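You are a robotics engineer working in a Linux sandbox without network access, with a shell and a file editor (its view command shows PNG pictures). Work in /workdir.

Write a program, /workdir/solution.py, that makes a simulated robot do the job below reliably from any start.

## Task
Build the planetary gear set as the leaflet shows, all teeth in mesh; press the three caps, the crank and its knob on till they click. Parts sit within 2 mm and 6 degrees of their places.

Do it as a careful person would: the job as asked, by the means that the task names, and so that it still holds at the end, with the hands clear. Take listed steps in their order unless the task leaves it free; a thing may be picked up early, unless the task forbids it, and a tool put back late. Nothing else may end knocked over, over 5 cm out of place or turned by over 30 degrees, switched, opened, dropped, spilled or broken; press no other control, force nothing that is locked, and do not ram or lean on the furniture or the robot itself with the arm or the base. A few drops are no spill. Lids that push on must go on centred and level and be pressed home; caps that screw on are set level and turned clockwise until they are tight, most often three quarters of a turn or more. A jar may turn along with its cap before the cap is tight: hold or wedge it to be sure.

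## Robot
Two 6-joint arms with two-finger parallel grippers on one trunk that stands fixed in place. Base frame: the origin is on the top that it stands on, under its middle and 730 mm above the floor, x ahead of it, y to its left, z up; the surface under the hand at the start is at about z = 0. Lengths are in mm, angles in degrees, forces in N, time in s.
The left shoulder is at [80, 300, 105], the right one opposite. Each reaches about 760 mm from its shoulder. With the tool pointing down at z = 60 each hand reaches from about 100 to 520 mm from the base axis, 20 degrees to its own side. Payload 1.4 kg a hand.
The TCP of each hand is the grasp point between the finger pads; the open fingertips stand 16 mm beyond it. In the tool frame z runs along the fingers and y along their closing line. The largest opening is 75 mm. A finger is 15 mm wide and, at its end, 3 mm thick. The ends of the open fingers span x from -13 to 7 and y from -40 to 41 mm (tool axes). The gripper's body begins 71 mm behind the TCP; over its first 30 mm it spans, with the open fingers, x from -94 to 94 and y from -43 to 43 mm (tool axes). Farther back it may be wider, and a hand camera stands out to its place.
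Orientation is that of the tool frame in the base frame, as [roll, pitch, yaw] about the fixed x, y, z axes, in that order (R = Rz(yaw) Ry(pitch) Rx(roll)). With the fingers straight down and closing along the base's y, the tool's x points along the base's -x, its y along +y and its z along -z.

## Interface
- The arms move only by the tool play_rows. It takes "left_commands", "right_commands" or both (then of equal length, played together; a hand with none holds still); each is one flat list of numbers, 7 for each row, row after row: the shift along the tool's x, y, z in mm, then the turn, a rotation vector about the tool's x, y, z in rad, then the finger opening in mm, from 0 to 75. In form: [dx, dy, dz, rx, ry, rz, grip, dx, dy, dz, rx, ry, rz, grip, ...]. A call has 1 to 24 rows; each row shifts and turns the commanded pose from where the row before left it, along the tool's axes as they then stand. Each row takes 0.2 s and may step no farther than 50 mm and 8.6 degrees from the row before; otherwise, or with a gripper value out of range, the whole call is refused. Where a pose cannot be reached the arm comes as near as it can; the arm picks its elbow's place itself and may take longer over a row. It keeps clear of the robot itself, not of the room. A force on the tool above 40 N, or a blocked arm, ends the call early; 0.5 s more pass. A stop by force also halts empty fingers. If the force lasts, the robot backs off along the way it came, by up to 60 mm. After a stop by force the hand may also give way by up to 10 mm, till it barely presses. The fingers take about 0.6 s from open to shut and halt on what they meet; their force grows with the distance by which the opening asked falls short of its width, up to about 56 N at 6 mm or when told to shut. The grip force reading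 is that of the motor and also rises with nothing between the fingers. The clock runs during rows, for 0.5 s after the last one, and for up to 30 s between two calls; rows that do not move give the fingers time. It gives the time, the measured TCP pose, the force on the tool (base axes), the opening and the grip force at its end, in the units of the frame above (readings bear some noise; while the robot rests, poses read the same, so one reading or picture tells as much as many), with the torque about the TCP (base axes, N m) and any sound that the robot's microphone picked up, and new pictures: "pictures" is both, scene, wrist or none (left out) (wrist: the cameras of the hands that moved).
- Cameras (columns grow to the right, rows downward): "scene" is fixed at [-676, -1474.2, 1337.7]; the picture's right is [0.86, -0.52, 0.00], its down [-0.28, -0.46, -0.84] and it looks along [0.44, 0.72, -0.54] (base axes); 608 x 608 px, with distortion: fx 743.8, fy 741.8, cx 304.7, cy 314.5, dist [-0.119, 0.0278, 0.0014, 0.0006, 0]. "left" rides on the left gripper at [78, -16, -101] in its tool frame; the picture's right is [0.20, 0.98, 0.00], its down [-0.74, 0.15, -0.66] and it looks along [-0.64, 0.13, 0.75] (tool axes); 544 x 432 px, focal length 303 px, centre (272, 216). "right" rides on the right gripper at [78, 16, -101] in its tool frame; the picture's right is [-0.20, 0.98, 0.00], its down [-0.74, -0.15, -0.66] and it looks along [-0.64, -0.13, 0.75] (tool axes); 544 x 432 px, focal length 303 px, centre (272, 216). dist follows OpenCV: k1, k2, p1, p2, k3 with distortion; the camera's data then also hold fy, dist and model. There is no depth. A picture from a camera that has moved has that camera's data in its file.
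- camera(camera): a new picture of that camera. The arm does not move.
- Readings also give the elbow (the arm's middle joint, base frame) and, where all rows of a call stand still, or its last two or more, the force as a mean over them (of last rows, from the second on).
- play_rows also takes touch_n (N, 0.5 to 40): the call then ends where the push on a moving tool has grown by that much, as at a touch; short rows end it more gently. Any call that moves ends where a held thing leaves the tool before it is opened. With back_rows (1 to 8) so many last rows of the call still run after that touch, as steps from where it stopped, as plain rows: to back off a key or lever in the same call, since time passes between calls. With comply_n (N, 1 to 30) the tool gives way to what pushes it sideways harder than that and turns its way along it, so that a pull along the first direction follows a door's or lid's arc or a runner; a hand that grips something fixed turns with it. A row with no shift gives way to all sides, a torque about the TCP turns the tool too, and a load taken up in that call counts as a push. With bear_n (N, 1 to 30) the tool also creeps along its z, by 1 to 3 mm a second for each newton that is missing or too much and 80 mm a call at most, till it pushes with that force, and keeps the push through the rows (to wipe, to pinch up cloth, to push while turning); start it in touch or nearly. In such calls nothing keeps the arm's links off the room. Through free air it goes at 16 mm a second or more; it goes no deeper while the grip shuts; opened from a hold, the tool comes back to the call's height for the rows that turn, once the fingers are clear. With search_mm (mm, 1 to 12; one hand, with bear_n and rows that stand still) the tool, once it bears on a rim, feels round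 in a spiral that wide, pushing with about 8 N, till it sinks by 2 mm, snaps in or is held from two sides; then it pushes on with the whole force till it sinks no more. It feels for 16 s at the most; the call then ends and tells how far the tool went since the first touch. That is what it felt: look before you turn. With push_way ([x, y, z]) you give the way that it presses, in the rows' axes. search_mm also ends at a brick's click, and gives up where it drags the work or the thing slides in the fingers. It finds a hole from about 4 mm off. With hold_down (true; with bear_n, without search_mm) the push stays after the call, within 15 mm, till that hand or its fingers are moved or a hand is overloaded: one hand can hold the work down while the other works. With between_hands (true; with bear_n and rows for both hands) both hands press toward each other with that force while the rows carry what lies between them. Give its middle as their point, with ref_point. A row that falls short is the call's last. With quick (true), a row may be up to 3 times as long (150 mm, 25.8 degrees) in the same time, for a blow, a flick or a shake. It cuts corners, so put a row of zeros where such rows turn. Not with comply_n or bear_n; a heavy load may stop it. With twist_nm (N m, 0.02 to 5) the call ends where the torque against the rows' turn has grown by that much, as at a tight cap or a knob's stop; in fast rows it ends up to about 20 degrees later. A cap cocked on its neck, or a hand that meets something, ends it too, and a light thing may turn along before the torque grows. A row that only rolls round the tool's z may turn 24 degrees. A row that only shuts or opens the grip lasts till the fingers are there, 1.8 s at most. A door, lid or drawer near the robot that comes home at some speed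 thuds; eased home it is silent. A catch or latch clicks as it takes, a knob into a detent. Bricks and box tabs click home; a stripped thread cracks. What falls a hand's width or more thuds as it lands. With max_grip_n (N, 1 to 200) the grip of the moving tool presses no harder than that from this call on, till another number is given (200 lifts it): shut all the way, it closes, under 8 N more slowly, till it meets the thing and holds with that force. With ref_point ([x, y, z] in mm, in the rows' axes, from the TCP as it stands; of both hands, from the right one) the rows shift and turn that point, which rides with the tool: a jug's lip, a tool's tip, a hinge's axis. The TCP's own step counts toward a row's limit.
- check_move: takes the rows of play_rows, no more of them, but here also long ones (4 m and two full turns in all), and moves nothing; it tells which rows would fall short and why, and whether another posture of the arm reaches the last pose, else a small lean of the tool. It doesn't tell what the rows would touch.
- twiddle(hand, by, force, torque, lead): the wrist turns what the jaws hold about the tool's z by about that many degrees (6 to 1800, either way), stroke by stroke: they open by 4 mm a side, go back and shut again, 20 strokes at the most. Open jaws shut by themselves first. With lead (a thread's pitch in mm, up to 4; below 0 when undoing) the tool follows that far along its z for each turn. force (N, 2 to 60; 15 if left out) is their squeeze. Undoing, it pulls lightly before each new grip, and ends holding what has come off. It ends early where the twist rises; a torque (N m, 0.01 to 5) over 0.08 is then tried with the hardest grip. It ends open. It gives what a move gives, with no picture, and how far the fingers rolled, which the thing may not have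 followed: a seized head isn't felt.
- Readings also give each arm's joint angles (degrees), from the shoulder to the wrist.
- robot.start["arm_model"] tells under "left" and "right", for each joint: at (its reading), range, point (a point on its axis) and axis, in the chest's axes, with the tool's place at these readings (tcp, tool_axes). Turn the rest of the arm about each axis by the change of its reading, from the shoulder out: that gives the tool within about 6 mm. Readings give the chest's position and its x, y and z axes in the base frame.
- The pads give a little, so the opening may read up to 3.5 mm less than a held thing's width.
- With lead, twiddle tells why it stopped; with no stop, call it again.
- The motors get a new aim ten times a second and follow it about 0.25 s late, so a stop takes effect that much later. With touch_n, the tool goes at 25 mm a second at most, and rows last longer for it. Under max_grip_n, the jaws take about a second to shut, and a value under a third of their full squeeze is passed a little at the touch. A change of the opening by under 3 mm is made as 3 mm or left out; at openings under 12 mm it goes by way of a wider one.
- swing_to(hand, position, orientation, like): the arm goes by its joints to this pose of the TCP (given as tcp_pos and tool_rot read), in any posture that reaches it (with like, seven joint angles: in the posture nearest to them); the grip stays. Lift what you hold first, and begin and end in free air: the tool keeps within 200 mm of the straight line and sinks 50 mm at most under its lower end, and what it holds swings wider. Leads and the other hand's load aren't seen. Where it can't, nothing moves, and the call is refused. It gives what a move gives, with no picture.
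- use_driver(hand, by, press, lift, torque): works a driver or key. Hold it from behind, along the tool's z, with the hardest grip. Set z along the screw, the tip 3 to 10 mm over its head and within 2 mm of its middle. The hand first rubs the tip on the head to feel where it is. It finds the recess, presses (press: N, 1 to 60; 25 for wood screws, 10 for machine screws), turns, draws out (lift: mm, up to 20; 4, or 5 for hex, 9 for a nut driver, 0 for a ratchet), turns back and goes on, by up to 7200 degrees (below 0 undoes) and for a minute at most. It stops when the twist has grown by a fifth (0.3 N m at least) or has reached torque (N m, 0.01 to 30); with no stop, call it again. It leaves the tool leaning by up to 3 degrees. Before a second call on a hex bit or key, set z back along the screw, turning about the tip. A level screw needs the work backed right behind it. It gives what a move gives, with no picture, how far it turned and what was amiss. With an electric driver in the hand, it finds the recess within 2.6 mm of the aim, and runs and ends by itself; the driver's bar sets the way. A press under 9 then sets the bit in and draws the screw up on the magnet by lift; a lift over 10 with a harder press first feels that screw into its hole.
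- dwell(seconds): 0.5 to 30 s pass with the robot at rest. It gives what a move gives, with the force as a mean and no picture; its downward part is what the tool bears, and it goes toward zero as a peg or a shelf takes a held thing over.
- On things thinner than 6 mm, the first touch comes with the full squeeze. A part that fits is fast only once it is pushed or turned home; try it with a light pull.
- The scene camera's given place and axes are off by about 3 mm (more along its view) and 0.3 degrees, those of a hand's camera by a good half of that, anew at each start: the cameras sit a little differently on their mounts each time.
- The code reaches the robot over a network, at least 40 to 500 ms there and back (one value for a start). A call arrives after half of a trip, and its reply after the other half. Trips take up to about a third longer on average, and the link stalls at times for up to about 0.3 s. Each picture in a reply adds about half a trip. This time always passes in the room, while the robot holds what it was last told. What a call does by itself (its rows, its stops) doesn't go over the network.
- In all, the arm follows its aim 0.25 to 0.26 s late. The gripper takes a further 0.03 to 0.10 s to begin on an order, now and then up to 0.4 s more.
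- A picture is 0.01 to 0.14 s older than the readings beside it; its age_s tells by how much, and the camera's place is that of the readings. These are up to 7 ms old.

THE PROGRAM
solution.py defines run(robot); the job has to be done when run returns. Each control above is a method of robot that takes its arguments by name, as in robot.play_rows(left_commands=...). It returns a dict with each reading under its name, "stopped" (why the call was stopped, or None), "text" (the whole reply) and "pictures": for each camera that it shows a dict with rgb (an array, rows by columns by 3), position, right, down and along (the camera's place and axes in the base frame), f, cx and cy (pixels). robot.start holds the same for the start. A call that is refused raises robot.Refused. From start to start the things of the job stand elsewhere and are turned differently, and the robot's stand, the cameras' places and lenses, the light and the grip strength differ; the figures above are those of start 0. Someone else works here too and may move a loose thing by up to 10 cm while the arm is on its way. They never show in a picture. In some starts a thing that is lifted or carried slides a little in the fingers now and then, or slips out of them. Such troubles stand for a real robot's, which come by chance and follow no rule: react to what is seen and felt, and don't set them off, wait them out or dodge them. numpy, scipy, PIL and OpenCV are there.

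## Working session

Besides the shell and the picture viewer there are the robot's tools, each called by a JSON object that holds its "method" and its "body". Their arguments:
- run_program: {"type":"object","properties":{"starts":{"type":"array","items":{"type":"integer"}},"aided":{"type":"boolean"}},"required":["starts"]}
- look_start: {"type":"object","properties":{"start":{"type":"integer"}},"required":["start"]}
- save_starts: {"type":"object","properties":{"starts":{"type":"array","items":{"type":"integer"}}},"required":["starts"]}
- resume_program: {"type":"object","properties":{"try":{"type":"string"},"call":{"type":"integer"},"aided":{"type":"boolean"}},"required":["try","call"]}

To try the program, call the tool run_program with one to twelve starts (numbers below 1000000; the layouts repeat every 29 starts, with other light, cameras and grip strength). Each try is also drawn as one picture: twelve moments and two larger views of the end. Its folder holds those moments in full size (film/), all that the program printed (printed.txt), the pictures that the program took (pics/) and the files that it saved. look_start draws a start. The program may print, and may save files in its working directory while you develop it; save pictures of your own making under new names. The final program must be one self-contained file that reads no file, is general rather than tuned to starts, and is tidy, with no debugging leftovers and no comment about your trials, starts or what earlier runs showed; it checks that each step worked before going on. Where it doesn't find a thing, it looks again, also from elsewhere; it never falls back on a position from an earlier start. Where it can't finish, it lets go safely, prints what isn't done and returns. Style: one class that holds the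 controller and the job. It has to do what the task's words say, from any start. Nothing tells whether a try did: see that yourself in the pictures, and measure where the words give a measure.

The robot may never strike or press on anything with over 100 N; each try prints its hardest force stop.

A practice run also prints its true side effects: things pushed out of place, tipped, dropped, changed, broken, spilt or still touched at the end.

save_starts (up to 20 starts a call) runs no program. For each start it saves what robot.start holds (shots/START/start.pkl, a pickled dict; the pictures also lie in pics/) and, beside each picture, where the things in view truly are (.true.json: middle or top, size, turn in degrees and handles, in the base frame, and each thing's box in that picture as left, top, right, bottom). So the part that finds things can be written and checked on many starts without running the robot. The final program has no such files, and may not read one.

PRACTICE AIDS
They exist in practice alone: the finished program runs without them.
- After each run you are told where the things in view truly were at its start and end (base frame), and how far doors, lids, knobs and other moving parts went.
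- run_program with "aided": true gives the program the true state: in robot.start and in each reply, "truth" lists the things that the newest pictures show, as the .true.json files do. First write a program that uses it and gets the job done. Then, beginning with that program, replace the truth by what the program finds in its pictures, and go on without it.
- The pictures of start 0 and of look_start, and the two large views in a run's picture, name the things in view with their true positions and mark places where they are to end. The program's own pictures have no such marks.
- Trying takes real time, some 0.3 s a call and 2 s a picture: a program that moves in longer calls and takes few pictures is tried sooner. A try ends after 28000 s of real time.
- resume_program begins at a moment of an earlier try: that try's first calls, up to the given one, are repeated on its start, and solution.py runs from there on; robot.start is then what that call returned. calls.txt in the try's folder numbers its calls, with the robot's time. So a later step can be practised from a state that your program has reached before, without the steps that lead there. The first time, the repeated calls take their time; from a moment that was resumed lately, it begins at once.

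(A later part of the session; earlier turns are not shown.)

```bash
cd /workdir && cat src/d_arm.py src/e_job.py
```

```text
# ---------------------------------------------------------------- the arms

SIDES = {"left": 1, "right": -1}
LOWEST = np.array([-148, -88, 24, -88, 2, -118.0])
HIGHEST = np.array([173, 118, 175, 88, 178, 118.0])
WRIST = np.array([-44, 0, -166.3])
# What the readings miss: six joint offsets, four joints' sag in degrees per N m, a shift of the arm.
ERROR_SPREAD = np.array([2, 2, 2, 2, 2, 2, 0.1, 0.15, 0.6, 0.4, 2, 2, 3])
# A finger's sections: z, back, front and thickness, in the tool's axes.
FINGER = np.array([(-71, -60, 9, 24), (-44.5, -47, 7.7, 19.3), (-13, -26.8, 7, 6.9), (8, -11.8, 6.8, 3.5),
                   (12.2, -7, 7.5, 2), (15, -4.7, 5.2, 1.7)])


def chain(side, joints):
    """The joints' places and axes, and the tool's pose."""
    links = [shift(60, 300 * side, 105) @ spin(2, -side * joints[0]), shift(20) @ spin(1, joints[1]),
             shift(z=264) @ spin(1, joints[2] - 90), shift(245, 0, 60) @ spin(1, joints[3] - 90),
             shift(z=-74) @ spin(0, side * (joints[4] - 90)), spin(2, side * joints[5])]
    frames = np.array(list(accumulate(links, np.matmul)))
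    axes = frames[np.arange(6), :3, [2, 1, 1, 1, 0, 2]] * np.array([-side, 1, 1, 1, side, side])[:, None]
    return frames[:, :3, 3], axes, frames[5] @ pose(WRIST) @ DOWN


def joints_for(side, tools):
    """The joint angles for one tool pose or many; NaN where the arm is too short."""
    x, y, z = np.moveaxis(tools[..., :3, 3] + tools[..., :3, :3] @ WRIST - [60, 300 * side, 105], -1, 0)
    bearing = np.arctan2(y, x)
    cos, sin = np.cos(bearing)[..., None], np.sin(bearing)[..., None]
    link = tools[..., :3, :3] * [-1, 1, -1]
    ahead, across = cos * link[..., 0, :] + sin * link[..., 1, :], cos * link[..., 1, :] - sin * link[..., 0, :]
    pitch = np.arctan2(ahead[..., 2], link[..., 2, 2])
    out, up = np.hypot(x, y) - 20 + 74 * np.sin(pitch), z + 74 * np.cos(pitch)
    forearm = math.hypot(245, 60)
    bend = (out ** 2 + up ** 2 - 264 ** 2 - forearm ** 2) / (2 * 264 * forearm)
    bend = np.arccos(np.where(np.abs(bend) <= 1, bend, np.nan))
    shoulder = np.arctan2(out, up) - np.arctan2(forearm * np.sin(bend), 264 + forearm * np.cos(bend))
    elbow = bend + math.atan2(60, 245)
    return np.degrees(np.stack([-side * bearing, shoulder, elbow, pitch + np.pi - shoulder - elbow,
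                                np.pi / 2 - side * np.arcsin(np.clip(across[..., 2], -1, 1)),
                                side * np.arctan2(across[..., 0], across[..., 1])], -1))


def bending(side, joints):
    """How the first ten of an arm's errors turn its joints in this posture."""
    places, axes, tool = chain(side, joints)
    centres = np.vstack([(places[1:4] + places[2:5]) / 2, places[4], apply(tool, [-35, 0, -100])])
    weights = np.array([1.47, 0.98, 0.47, 0.4, 0.9])[:, None] * [0, 0, -9.81e-3]
    torques = [np.cross(centres[j - 1:] - places[j], weights[j - 1:]).sum(axis=0) @ axes[j] for j in range(1, 5)]
    return np.c_[np.eye(6), np.eye(6)[:, 1:5] * torques]


def fingers(opening):
    return solid(*[loft(*[(box(back, front, *sorted([way * opening / 2, way * (opening / 2 + thick)])), z)
                          for z, back, front, thick in FINGER]) for way in (1, -1)], spacing=2)


def finger_balls(narrow, wide):
    """Balls (x, y, z, radius) on the skin of the room that the fingers take between two openings."""
    balls = []
    for z in (15.3, 12, 8, 2, -5, -13, -24, -36, -50):
        back, front, thick = (np.interp(z, FINGER[:, 0], FINGER[:, k]) for k in (1, 2, 3))
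        balls += [(x, way * y, z, 0 if z > -10 else 2) for x in np.linspace(back, front, 3 if z > 10 else 4)
                  for y in (narrow / 2, wide / 2 + thick) for way in (1, -1)]
    return np.array(balls)


def body_balls(side):
    """Balls that fill the gripper's body, its camera and the wrist."""
    rail = [(x, y, -83, 13) for x in (-82, -45, -5) for y in (-45, 0, 45)]
    return np.array(rail + [(-44, 0, -115, 45), (-44, 0, -166, 48), (87, -18 * side, -112, 24),
                            (45, -10 * side, -115, 18)], float)


def distances(points, posts):
    """How far each point is from the nearest post; below zero inside one."""
    x, y, z = np.moveaxis(points[..., None].astype(np.float32), -2, 0)
    posts = posts.astype(np.float32)
    beside = np.abs(np.hypot(x - posts[:, 0], y - posts[:, 1]) - posts[:, 2]) - posts[:, 3]
    above = z - posts[:, 4]
    return np.where(np.minimum(beside, above) > 0, np.hypot(beside, above), np.maximum(beside, above)).min(axis=-1)


# ---------------------------------------------------------------- the job

LIFT = 45.0
CELL, GRID_START, GRID_SIZE = 8.0, np.array([-80, -720, 0]), (112, 181, 42)
# The robot's own mast and shoulders.
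ROBOT_POSTS = np.array([(0, 0, 0, 60, 800), (60, 300, 0, 72, 220), (60, -300, 0, 72, 220)], float)
# Postures to look from: distance and bearing from the shoulder (outward above zero), and the opening.
OUTLOOKS = [(300, 12, 75), (335, -15, 0), (335, -42, 0), (270, -66, 0), (200, -42, 75), (135, -8, 0), (230, 35, 75)]
PARKING = (230, 35)


class Setback(Exception):
    """A step did not work out; the job may go on from a new look."""


class GearBuilder:
    """Surveys the table, then fetches, fits and checks the parts one by one."""

    def __init__(self, robot):
        self.robot = robot
        self.arms = [Record(name=name, side=side, errors=np.zeros(len(ERROR_SPREAD)), grip=75.0, held=None,
                            parked=False) for name, side in SIDES.items()]
        self.take_readings(robot.start)
        for arm in self.arms:
            arm.mount = arm.given_mount = inverse(arm.read) @ camera_pose(robot.start["pictures"][arm.name])
        self.base = None
        self.loose, self.fitted, self.sightings, self.shunned = [], [], [], []
        self.room = np.full(GRID_SIZE, 500.0)
        self.surveys = 0

    # ------------------------------------------------------------ moving

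    def take_readings(self, reply):
        self.reply = reply
        for arm in self.arms:
            rotation = Rotation.from_euler("xyz", reply[f"{arm.name}_tool_rot"], degrees=True).as_matrix()
            arm.read, arm.opening = pose(reply[f"{arm.name}_tcp_pos"], rotation), reply[f"{arm.name}_opening"]
            arm.force = np.array(reply[f"{arm.name}_wrist_force"])

    def tool(self, arm, joints=None):
        """Where the tool truly is, now or at these joint readings."""
        joints = joints_for(arm.side, arm.read) if joints is None else joints
        return shift(*arm.errors[10:]) @ chain(arm.side, joints + bending(arm.side, joints) @ arm.errors[:10])[2]

    def joints_to_read(self, arm, tool):
        """The joint readings at which the tool is truly at this pose."""
        joints = true = joints_for(arm.side, shift(*-arm.errors[10:]) @ tool)
        if np.isnan(true).any():
            raise Setback(f"a pose is beyond the {arm.name} arm")
        for _ in range(2):
            joints = true - bending(arm.side, joints) @ arm.errors[:10]
        return joints

    def play(self, arm, path, **options):
        """Moves the tool through poses, given as they would read; tells why it stopped, if it did.

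        The rows are steps from the pose that is read now, so each move makes up for the lag of the last.
        """
        steps = [inverse(before) @ after for before, after in zip([arm.read] + path, path)]
        rows = [np.r_[step[:3, 3], np.radians(turn_vector(step)), arm.grip] for step in steps]
        for first in range(0, len(rows), 24):
            commands = {f"{arm.name}_commands": np.concatenate(rows[first:first + 24]).tolist()}
            self.take_readings(self.robot.play_rows(**commands, **options))
            if self.reply["stopped"] or "out of reach" in self.reply["text"]:
                return self.reply["stopped"] or "out of reach"
        return None

    def glide(self, arm, tool, stride=10.0, **options):
        """Moves the tool straight to a true pose."""
        step = offset(chain(arm.side, self.joints_to_read(arm, tool))[2], arm.read)
        count = math.ceil(max(np.linalg.norm(step[:3]) / stride, np.linalg.norm(step[3:]) / 4, 1))
        return self.play(arm, [nudged(arm.read, step * (k + 1) / count) for k in range(count)], **options)

    def settle(self, arm, tool, tolerance=0.5):
        """Corrects the lag of the soft joints until the tool is at a true pose."""
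        for _ in range(8):
            now = self.tool(arm)
            step = offset(tool, now)
            if math.hypot(*step[:2]) < tolerance and abs(step[2]) < 2 * tolerance and np.linalg.norm(step[3:]) < 0.6:
                return
            if self.glide(arm, nudged(now, step if np.linalg.norm(step[:3]) > 2.5 else 0.75 * step)):
                raise Setback(f"the {arm.name} hand was stopped")

    def set_grip(self, arm, opening, force=200):
        arm.grip = float(np.clip(opening, 0, 75))
        self.play(arm, [arm.read], max_grip_n=force)

    def rise(self, arm, height):
        """Lifts the tool straight up, as far toward that height as the arm allows."""
        now = self.tool(arm)
        for share in (1, 0.8, 0.6, 0.4, 0.2):
            if self.margins(arm, shift(z=share * height) @ now).min() > 0:
                return self.glide(arm, shift(z=share * height) @ now, 8)
        return None

    def travel(self, arm, joints):
        """Takes the arm to these joint readings by the lowest way that is clear; the other arm parks first."""
        for other in self.arms:
            if other is not arm and self.surveys:
                self.park(other)
        arm.parked = False
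        ends, posts = (joints_for(arm.side, arm.read), joints), self.posts(arm.held)
        wanted = min(14, *self.clearance(arm, ends, posts) - 1)
        routes = [np.array(start + end[::-1]) for start in self.ways_out(arm, ends[0])
                  for end in self.ways_out(arm, ends[1])]
        lengths = [np.cumsum(np.r_[0, np.abs(np.diff(route, axis=0) * [1.3, 1.3, 1.3, 1, 1, 0.7]).max(axis=1) + 1e-6])
                   for route in routes]
        best, best_gap = None, -np.inf
        for route, length in sorted(zip(routes, lengths), key=lambda pair: pair[1][-1]):
            count = math.ceil(length[-1] / (2.6 if arm.held else 3.4)) + 1
            share = np.arange(1, count + 1) / count
            along = length[-1] * (share - 0.4 * np.sin(2 * np.pi * share) / (2 * np.pi))
            postures = np.array([np.interp(along, length, column) for column in route.T]).T
            gap = self.clearance(arm, postures, posts).min()
            if gap > best_gap:
                best, best_gap = postures, gap
            if gap >= wanted:
                break
        stopped = self.play(arm, [chain(arm.side, posture)[2] for posture in best])
        if stopped:
            self.shunned.append((arm, self.tool(arm, joints)))
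            raise Setback(f"the {arm.name} arm did not get there ({stopped})")

    def ways_out(self, arm, joints):
        """Ways from a posture up into free air, as lists of postures."""
        ways = [[joints]]
        higher = joints_for(arm.side, shift(z=30) @ chain(arm.side, joints)[2])
        if np.all((higher > LOWEST + 1) & (higher < HIGHEST - 1)):
            ways.append([joints, higher])
        drawn_in = np.r_[joints[0], 0, 93, 80, 90, joints[5]]
        return ways + [ways[-1] + [ways[-1][-1] + share * (drawn_in - ways[-1][-1])] for share in (0.25, 0.55, 1)]

    def outlook(self, arm, distance, bearing, yaw=0):
        """The joint readings that hold the hand high over the table, its camera looking down and ahead."""
        x, y = circle(distance, 1, 60, 300, bearing)[0]
        tool = tool_at(x, arm.side * y, 160, arm.side * (bearing + yaw), distance / 28 - 5)
        return joints_for(arm.side, tool)

    def park(self, arm):
        if not arm.parked:
            arm.parked = True
            self.travel(arm, self.outlook(arm, *PARKING))
            arm.parked = True

    # ------------------------------------------------------------ keeping clear

    def posts(self, without=None):
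        parts = [self.base] * (self.base is not None) + self.fitted + self.loose
        return np.vstack([ROBOT_POSTS] + [posts_of(part.kind, self.place_of(part))
                                          for part in parts if part is not without])

    def place_of(self, part):
        return self.base.pose @ part.seat if any(part is other for other in self.fitted) else part.pose

    def gaps(self, tools, balls, posts):
        """For each tool pose, how far the balls stay from the table and the posts, and from all else."""
        points = np.einsum("nij,bj->nbi", tools[:, :3, :3], balls[:, :3]) + tools[:, None, :3, 3]
        low, high = points.min(axis=(0, 1))[:2], points.max(axis=(0, 1))[:2]
        reach = (posts[:, 2] + posts[:, 3] + balls[:, 3].max() + 30)[:, None]
        near = np.all((posts[:, :2] > low - reach) & (posts[:, :2] < high + reach), axis=1)
        hard = np.minimum(points[..., 2], distances(points, posts[near]) if near.any() else np.inf)
        soft = ndimage.map_coordinates(self.room, np.moveaxis((points - GRID_START) / CELL, -1, 0), order=1,
                                       mode="nearest")
        return (hard - balls[:, 3]).min(axis=1), (soft - balls[:, 3]).min(axis=1)

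    def clearance(self, arm, postures, posts):
        """How far the hand and its load stay from everything, in each of these postures."""
        balls = [finger_balls(*sorted([arm.opening, max(arm.grip, arm.opening * (arm.held is not None))])),
                 body_balls(arm.side)]
        if arm.held:
            points = arm.held.kind.shape.points
            balls.append(np.pad(apply(arm.in_hand, points[::max(1, len(points) // 70)]), ((0, 0), (0, 1))))
        return np.minimum(*self.gaps(np.array([self.tool(arm, posture) for posture in postures]),
                                     np.vstack(balls), posts))

    def margins(self, arm, tools):
        """How far each joint stays from its ends at these true tool poses."""
        joints = joints_for(arm.side, shift(*-arm.errors[10:]) @ tools) - arm.errors[:6]
        return np.nan_to_num(np.minimum(joints - LOWEST, HIGHEST - joints), nan=-99)

    def effort(self, arm, tools, openings, lift, posts):
        """The cost of working at each tool pose, coming from so far above it; infinite where it can't be done."""
        shape, tools = tools.shape[:-2], tools.reshape(-1, 4, 4)
        margins = np.minimum(self.margins(arm, tools), self.margins(arm, shift(z=lift) @ tools))
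        usable = (margins.min(axis=1) > 2.5) & (np.abs(tools[:, 2, 1]) < 0.15) & (tools[:, 2, 2] < -0.3)
        cost, tools = np.full(len(tools), np.inf), tools[usable]
        if len(tools):
            tips, tips_room = self.gaps(tools, finger_balls(*openings), posts)
            body, body_room = self.gaps(tools, body_balls(arm.side), posts)
            room = np.minimum(tips_room, body_room)
            total = ((np.degrees(np.arccos(np.minimum(-tools[:, 2, 2], 1))) / 22) ** 2
                     + 4 * ramp((margins[usable] * [1, 1, 1, 2.5, 1, 1]).min(axis=1), 16, 2) ** 2
                     + 2 * ramp(tips, 3, 0.5) ** 2 + 6 * ramp(body, 22, 2) ** 2 + (np.maximum(22 - room, 0) / 7) ** 2)
            for other, tool in self.shunned:
                apart = (np.linalg.norm(tools[:, :3, 3] - tool[:3, 3], axis=1) / 80
                         + np.linalg.norm(tools[:, :3, :3] - tool[:3, :3], axis=(1, 2)) / 0.9)
                total += 5 * (other is arm) * ramp(apart, 1.5, 0.5)
            cost[usable] = np.where((tips > 0.3) & (body > 2), total, np.inf)
        return cost.reshape(shape)

    # ------------------------------------------------------------ looking

    def look(self, arm):
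        picture = self.robot.camera(camera=arm.name)["pictures"][arm.name]
        arm.read = camera_pose(picture) @ inverse(arm.given_mount)
        view = develop(picture)
        view.arm, view.joints, view.opening = arm, joints_for(arm.side, arm.read), arm.opening
        self.aim(view)
        return view

    def aim(self, view):
        """Gives a view its pose by the newest calibration, and the mask of what the hand hides in it."""
        view.tool = self.tool(view.arm, view.joints)
        view.pose = view.tool @ view.arm.mount
        mask = cover(view, fingers(view.opening), view.tool)
        view.hidden = grown(mask, 5)
        view.hidden[250:] = grown(mask, 15)[250:]
        view.hidden[325:] = 1

    def calibrate_mount(self, arm, views):
        """Finds how the camera truly sits on the hand, from the fingers' outlines."""
        steps = []
        for view in views:
            hand = Record(shape=fingers(view.opening), colour="finger")
            below = np.zeros_like(view.hidden)
            below[290:] = 1
            fit = match(view, [member(hand, below)], view.tool, (2, 2, 2, 0.2, 0.2, 0.2), (10, 6, 4, 2.5, 2, 2))
            if fit and fit.share > 0.5 and view.opening > 50:
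                steps.append(offset(inverse(fit.pose) @ view.pose, arm.mount))
        if steps:
            arm.mount = nudged(arm.mount, np.median(steps, axis=0))

    def sight(self, view, mark, fit, period):
        """Keeps a fit of something that stands on the table, to calibrate the arms by."""
        seen = nudged(fit.pose, np.linalg.solve(fit.information + np.diag([15.0] * 3 + [8] * 3) ** 2 * 0
                                                + np.diag([15.0 ** -2] * 3 + [8.0 ** -2] * 3), fit.pull))
        lever = np.eye(6)
        lever[:3, 3:] = np.radians(np.cross(np.eye(3), seen[:3, 3] - view.tool[:3, 3] - [0, 0, 150])).T
        noise = lever @ np.diag([0.4, 0.4, 0.4, 0.15, 0.15, 0.15]) ** 2 @ lever.T
        noise += np.diag([0, 0, 0, 0.2, 0.2, 0.2 if period > 30 else 100]) ** 2
        self.sightings.append(Record(arm=view.arm, joints=view.joints, bending=bending(view.arm.side, view.joints),
                                     mark=mark, relative=inverse(view.pose) @ seen,
                                     information=np.linalg.solve(np.eye(6) + fit.information @ noise, fit.information)))

    def calibrate(self):
        """Solves for the arms' errors and the marks' places that explain all sightings best."""
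        marks = {id(sighting.mark): sighting.mark for sighting in self.sightings}
        count = len(ERROR_SPREAD)
        columns = {key: 2 * count + 3 * index + np.arange(3) for index, key in enumerate(marks)}
        for softness in (400, 40, 12):
            stiffness = np.r_[np.tile(ERROR_SPREAD ** -2.0, 2), np.full(3 * len(marks), 1e-3)]
            normal = np.diag(stiffness)
            right = -stiffness * np.r_[self.arms[0].errors, self.arms[1].errors, np.zeros(3 * len(marks))]
            for sighting in self.sightings:
                arm = sighting.arm
                places, axes, tool = chain(arm.side, sighting.joints + sighting.bending @ arm.errors[:10])
                seen = tool @ arm.mount @ sighting.relative
                twists = np.c_[np.radians(np.cross(axes, seen[:3, 3] - places)), axes].T
                slopes = np.c_[twists @ sighting.bending, np.eye(6)[:, :3], -np.eye(6)[:, [0, 1, 5]]]
                miss = offset(sighting.mark.pose, shift(*arm.errors[10:]) @ seen)
                weight = sighting.information / (1 + miss @ sighting.information @ miss / softness)
                index = np.r_[count * (arm is self.arms[1]) + np.arange(count), columns[id(sighting.mark)]]
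                normal[np.ix_(index, index)] += slopes.T @ weight @ slopes
                right[index] += slopes.T @ weight @ miss
            step = np.linalg.solve(normal, right)
            for arm, change in zip(self.arms, step[:2 * count].reshape(2, -1)):
                arm.errors = arm.errors + change
            for key, mark in marks.items():
                x, y, yaw = step[columns[key]]
                mark.pose = nudged(mark.pose, np.array([x, y, 0, 0, 0, yaw]))

    def note(self, view, kind, fit, gate, slack):
        """Enters a fit in the list of loose parts, as a known part within the gate or as a new one."""
        middle = apply(fit.pose, kind.middle)
        known = [(np.linalg.norm(apply(part.pose, kind.middle) - middle), part)
                 for part in self.loose if part.kind is kind]
        distance, part = min(known, key=lambda pair: pair[0], default=(np.inf, None))
        if distance > gate:
            part = Record(kind=kind, pose=at_rest(kind, fit.pose), mark=None, score=0.0,
                          evidence=np.zeros(len(kind.twins)))
            self.loose.append(part)
        start = nearest_copy(kind, fit.pose, part.pose, twins=True)
        again = match(view, [member(kind, view.hidden)], start, slack, (2.5, 2), expected=at_rest(kind, start))
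        if again:
            part.score += fit.score ** 2
            self.weigh_twins(view, part, again.pose, view.hidden)
            part.mark = part.mark or Record(pose=at_rest(kind, again.pose))
            if fit.score > 0.55:
                self.sight(view, part.mark, again, kind.period)
            part.relative = inverse(view.pose) @ again.pose
        return part
```

```bash
cd /workdir && cat off.py t1.py lay.py lib0.py e6.py mont.py
```

```text
import pickle,glob,sys,time
for f in ('a_geo','b_parts','c_vis','d_arm'): exec(open(f'/workdir/src/{f}.py').read())
np.set_printoptions(precision=2,suppress=True,linewidth=170)
def sheet(ims,cols=4,name='/workdir/v/a.png'):
    ims=list(ims)
    while len(ims)%cols: ims.append(ims[0]*0)
    cv2.imwrite(name,np.vstack([np.hstack(ims[i:i+cols]) for i in range(0,len(ims),cols)]))
def overlay(v,items,size=420,box=None,gam=.75,text=''):
    S=[outline(v,sh,pl,hid) for sh,pl,hid in items]; u=np.vstack([s[1] for s in S])
    lo,hi=(u.min(0),u.max(0)) if box is None else np.array(box).reshape(2,2); c=(lo+hi)/2; k=size/((hi-lo).max()+16)
    M=np.array([[k,0,size/2-k*c[0]],[0,k,size/2-k*c[1]]]); im=cv2.warpAffine((255*(v.image.clip(0,255)[...,::-1]/255.)**gam).astype('u1'),M,(size,size),flags=cv2.INTER_CUBIC)
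    for p in u@M[:,:2].T+M[:,2]: cv2.circle(im,(int(p[0]*8),int(p[1]*8)),7,(255,0,255),-1,cv2.LINE_AA,3)
    im=im[::-1,::-1].copy(); cv2.putText(im,text,(3,14),0,.45,(0,255,255),1); return im
NAMES={'gear base':BASE,'ring gear':RING,'planet gear':PLANET,'sun gear':SUN,'planet carrier':CARRIER,'pin cap':CAP,'crank arm':CRANK,'crank knob':KNOB}
def svviews(run):
    out=[]
    for e in pickle.load(open(run+'/log.pkl','rb')):
        if e['tag']!='sv': continue
        h=e['h']; r=e['rep']; v=develop(r['pictures'][h]); v.pose=camera_pose(r['pictures'][h])
        v.tool=pose(r[h+'_tcp_pos'],Rotation.from_euler('xyz',r[h+'_tool_rot'],degrees=True).as_matrix())
        v.hidden=grown(cover(v,fingers(r[h+'_opening']),v.tool),11); v.hidden[325:]=1; out.append(v)
    return out
def crop(v,p,col,half=45,size=180):
    u=project(v,np.array(p,float))
    if not(0<u[0]<544 and 0<u[1]<320): return None
    k=size/2/half; M=np.array([[k,0,size/2-k*u[0]],[0,k,size/2-k*u[1]]])
    a=cv2.warpAffine(v.image.clip(0,255)[...,::-1].astype('u1'),M,(size,size)); b=cv2.warpAffine((likeness(v,col)*255).astype('u1'),M,(size,size))
    return np.vstack([a,np.dstack([b]*3)])
from off import *
for run in sorted(glob.glob('runs/010_*')):
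    L=pickle.load(open(run+'/log.pkl','rb')); T=[]
    for e in L:
        for x in e['rep'].get('truth',[]):
            if x['name'] in NAMES and not any(y['centre']==x['centre'] for y in T): T.append(x)
    hits={i:[] for i in range(len(T))}; false=[]; t0=time.time()
    for n,e in enumerate(L):
        if e['tag']!='sv': continue
        h=e['h']; r=e['rep']; v=develop(r['pictures'][h]); v.pose=camera_pose(r['pictures'][h])
        tool=pose(r[h+'_tcp_pos'],Rotation.from_euler('xyz',r[h+'_tool_rot'],degrees=True).as_matrix())
        v.hidden=grown(cover(v,fingers(r[h+'_opening']),tool),11); v.hidden[325:]=1
        for k in KINDS:
            for f in detect(v,k,(20,20,12,3,3,15)):
                c=apply(f.pose,k.middle); d=[np.hypot(*(c[:2]-x['centre'][:2])) if NAMES[x['name']] is k else 999 for x in T]
                (hits[int(np.argmin(d))] if min(d)<45 else false).append(f'{f.score:.2f}' if min(d)<45 else f'{k.name}@{c.round()} {f.score:.2f} v{n}')
    print(run,round(time.time()-t0,1))
    for i,x in enumerate(T): print('   ',x['name'],x['centre'][:2],' '.join(hits[i]))
    print('   FALSE',false)
import json,glob,numpy as np,cv2
N={'gear base':(128,128,128),'ring gear':(255,80,0),'planet gear':(0,220,220),'sun gear':(0,0,255),'planet carrier':(255,255,255),'pin cap':(0,0,0),'crank arm':(0,140,255),'crank knob':(0,200,0)}
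def truth(s):
    T=[]
    for f in sorted(glob.glob(f'/workdir/shots/{s%29}/pics/*.true.json')):
        for x in json.load(open(f))['things']:
            if not any(y['name']==x['name'] and y['centre']==x['centre'] for y in T): T.append(x)
    return T
if __name__=='__main__':
    im=np.full((760,1100,3),170,'u1'); P=lambda x,y:(int(550-y),int(720-x))
    for s in range(29):
        T=truth(s); L=[x for x in T if 'leaflet' in x['name']]
        print(s,sum(x['name'] in N for x in T),[(x['name'][:4],x['centre'][:2],x['size']) for x in L][:2],[x['centre'][:2] for x in T if x['name']=='square stem'],[(x['name'][:9],x['centre'][:2]) for x in T if x['name'] in N and x['centre'][0]>500])
        for x in T:
            if x['name'] in N: cv2.circle(im,P(*x['centre'][:2]),9 if 'base' in x['name'] else 5,N[x['name']],-1)
            else: cv2.drawMarker(im,P(*x['centre'][:2]),(160,0,160),1,6)
    for y in(300,-300):
        for r in(50,200,450,600): cv2.circle(im,P(60,y),r,(90,90,90))
    cv2.imwrite('v/a.png',im)
import numpy as np, cv2, pickle
from scipy.spatial.transform import Rotation as Rot
def rpy(a): return Rot.from_euler('xyz',a,degrees=True).as_matrix()
def rv(v): return Rot.from_rotvec(v).as_matrix()
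def Rz(d): return rv([0,0,np.radians(d)])
def Ry(d): return rv([0,np.radians(d),0])
def Rx(d): return rv([np.radians(d),0,0])
DOWN=np.diag([-1.,1,-1])
class B:
    def __init__(s,robot):
        s.r=robot; s.last=robot.start; s.cmd={}; s.g={}; s.log=[]
        for h in('left','right'):
            s.cmd[h]=s.pose(h); s.g[h]=s.last[h+'_opening']
            s.g[h]=min(75,s.g[h])
    def pose(s,h): return np.array(s.last[h+'_tcp_pos'],float),rpy(s.last[h+'_tool_rot'])
    def rows(s,h,p,R,g=None,step=40,ang=7,n=1):
        p0,R0=s.cmd[h]; p=np.array(p,float)
        w=Rot.from_matrix(R0.T@R).as_rotvec()
        n=max(n,int(np.ceil(np.linalg.norm(p-p0)/step)),int(np.ceil(np.degrees(np.linalg.norm(w))/ang)))
        if g is not None: s.g[h]=g
        out=[]
        for i in range(n):
            Ri=R0@rv(w*i/n)
            out.append(list(Ri.T@(p-p0)/n)+list(w/n)+[s.g[h]])
        s.cmd[h]=(p,R)
        return out
    def play(s,h,rows,**k):
        pic=k.pop('pictures',None)
        while rows:
            a,rows=rows[:24],rows[24:]
            kk=dict(k)
            if pic and not rows: kk['pictures']=pic
            s.last=s.r.play_rows(**{h+'_commands':[float(x) for r in a for x in r]},**kk)
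            if s.last['stopped']: break
        return s.last
    def go(s,h,p,R,g=None,step=40,n=1,hold=0,tag='',**k):
        rows=s.rows(h,p,R,g,step,n=n)+[[0]*6+[s.g[h]]]*hold
        s.play(h,rows,**k); s.show(h,tag)
        s.log.append(dict(h=h,cmd=s.cmd[h],rep=s.last,tag=tag))
        return s.last
    def show(s,h,tag=''):
        p,R=s.pose(h); pc,Rc=s.cmd[h]; L=s.last
        if getattr(s,'verbose',0): print(tag,h,'t',L['clock'],'p',p,'e',np.round(p-pc,1),'er',np.round(np.degrees(Rot.from_matrix(R@Rc.T).as_rotvec()),1),'F',L[h+'_wrist_force'],'o',L[h+'_opening'],L[h+'_grip_force'],'q',L[h+'_joint angles'],L['stopped'] or '')
    def save(s,n='log.pkl'): pickle.dump(s.log,open(n,'wb'))
SIDE={'left':1,'right':-1}
LO=np.array([-148,-88,2,-88,2,-118.]);HI=np.array([173,118,175,88,178,118.])
def fk(h,q):
    s=SIDE[h]
    R=Rz(-s*q[0]); p=np.array([60,300.*s,105])+R@[20,0,0]
    R=R@Ry(q[1]); p=p+R@[0,0,264]
    R=R@Ry(q[2]-90); p=p+R@[245,0,60]
    R=R@Ry(q[3]-90); p=p+R@[0,0,-74]
    R=R@Rx(s*(q[4]-90))@Rz(s*q[5])
    return p+R@[-44,0,-166.3],R@DOWN
def ik(h,p,R):
    s=SIDE[h]
    W=np.array(p)+R@[-44,0,-166.3]-[60,300*s,105]
    az=np.degrees(np.arctan2(W[1],W[0])); A=Rz(-az)@R@DOWN
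    a,b,c=Rot.from_matrix(A).as_euler('YXZ',degrees=True)
    J=Rz(-az)@W+Ry(a)@[0,0,74]-[20,0,0]
    L=np.hypot(J[0],J[2]); F=np.hypot(245,60)
    cs=(L*L-264**2-F*F)/(2*264*F)
    if abs(cs)>1: return None
    e=np.arccos(cs)
    q2=np.degrees(np.arctan2(J[0],J[2])-np.arctan2(F*np.sin(e),264+F*cs))
    q3=np.degrees(e+np.arctan2(60,245))
    return np.array([-s*az,q2,q3,a+180-q2-q3,90+s*b,s*c])
def margin(h,p,R):
    q=ik(h,p,R)
    if q is None: return -99
    return min((q-LO).min(),(HI-q).min(),q[2]-28)
def joints(r,h): return np.array(r[h+'_joint angles'])[[0,1,3,4,5,6]]
def jgo(b,h,p,R,g=None,tag='',hold=1,**k):
    "joint-space path"
    q0=ik(h,*b.cmd[h]);q1=ik(h,p,R)
    n=int(max(1,np.ceil(np.abs(q1-q0).max()/5)))
    rows=[]
    for i in range(1,n+1): rows+=b.rows(h,*fk(h,q0+(q1-q0)*i/n),g)
    b.play(h,rows+[[0]*6+[b.g[h]]]*hold,**k); b.show(h,tag)
    b.log.append(dict(h=h,cmd=b.cmd[h],rep=b.last,tag=tag))
def run(robot):
    b=B(robot)
    for h,s in SIDE.items():
        def T(r,az,z,pitch): return np.array([60+r*np.cos(np.radians(az)),300*s+r*np.sin(np.radians(az))*s,z]),Rz(az*s)@Ry(-pitch)@DOWN
        p,R=b.pose(h); b.go(h,p+[-25,0,40],Ry(-6)@DOWN)
        for r,az,z,pitch,g in ((300,15,160,4,75),(330,-14,160,6,0),(330,-42,160,6,0),(270,-66,160,0,0),(200,-42,160,-3,0),(150,0,160,-5,75)):
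            jgo(b,h,*T(r,az,z,pitch),g)
            if b.last['stopped'] or 'reach' in b.last['text']: print(b.last['text'][-300:])
            b.log[-1]['rep']={**b.last,**robot.camera(camera=h)}; b.log[-1]['tag']='sv'
        jgo(b,h,*T(230,40,170,0))
    b.log.insert(0,dict(rep=robot.start,tag='start'))
    b.save()
import sys,cv2,numpy as np
# mont.py out cols scale rot files...
out,cols,sc,rot=sys.argv[1],int(sys.argv[2]),float(sys.argv[3]),int(sys.argv[4])
ims=[]
for f in sys.argv[5:]:
    crop=None
    if ':' in f: f,c=f.split(':'); crop=list(map(int,c.split(',')))
    im=cv2.imread(f)
    if crop: im=im[crop[1]:crop[3],crop[0]:crop[2]]
    if rot: im=im[::-1,::-1]
    im=cv2.resize(im,None,fx=sc,fy=sc,interpolation=cv2.INTER_CUBIC if sc>=1 else cv2.INTER_AREA)
    cv2.putText(im,f.split('/')[-1][:-4],(3,14),0,0.5,(255,0,255),1)
    ims.append(im)
H=max(i.shape[0] for i in ims);W=max(i.shape[1] for i in ims)
ims=[np.pad(i,((0,H-i.shape[0]),(0,W-i.shape[1]),(0,0))) for i in ims]
while len(ims)%cols: ims.append(ims[0]*0)
cv2.imwrite(out,np.vstack([np.hstack(ims[i:i+cols]) for i in range(0,len(ims),cols)]))
```

```bash
cd /workdir && ls runs runs/010_start29 runs/010_start29/pics && python mont.py v/a.png 4 0.75 1 $(ls runs/010_start29/pics/*.png | grep -v scene | head -16) && cat runs/010_start29/printed.txt | tail -20
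```

```text
runs:
002_start1
004_start1
005_start1
005_start2
006_start1
007_start1
008_start1
008_start2
009_start0
009_start4
010_start29
010_start33
010_start41
010_start42
010_start47
010_start56

runs/010_start29:
calls.txt
film
film.png
log.pkl
pics
printed.txt
solution.py

runs/010_start29/pics:
000_left.json
000_left.png
000_right.json
000_right.png
000_scene.json
000_scene.png
003_left.json
003_left.png
006_left.json
006_left.png
008_left.json
008_left.png
011_left.json
011_left.png
013_left.json
013_left.png
016_left.json
016_left.png
021_right.json
021_right.png
023_right.json
023_right.png
026_right.json
026_right.png
028_right.json
028_right.png
031_right.json
031_right.png
033_right.json
033_right.png

right_opening: 75.0
right_grip_force: 0.0
right_joint angles: [0.4, 26.2, 0.0, 73.4, 81.8, 89.7, 0.4]
right_elbow: [196.9, -299.0, 342.0]
left joints allow a turn about the tool's z of: [30.0, -30.0]
chest position: [-0.0, -0.0, 105.0]
chest axes: [[1.0, 0.0, 0.0], [0.0, 1.0, 0.0], [0.0, 0.0, 1.0]]
out of reach, approached as far as the arm can: row 8 (row 8: joint 4 at its end (1 is at the shoulder); short by 8.0 mm and 2.0 degrees)
right joints allow a turn about the tool's z of: [30.0, -30.0]
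chest position: [-0.0, -0.0, 105.0]
chest axes: [[1.0, 0.0, 0.0], [0.0, 1.0, 0.0], [0.0, 0.0, 1.0]]
```

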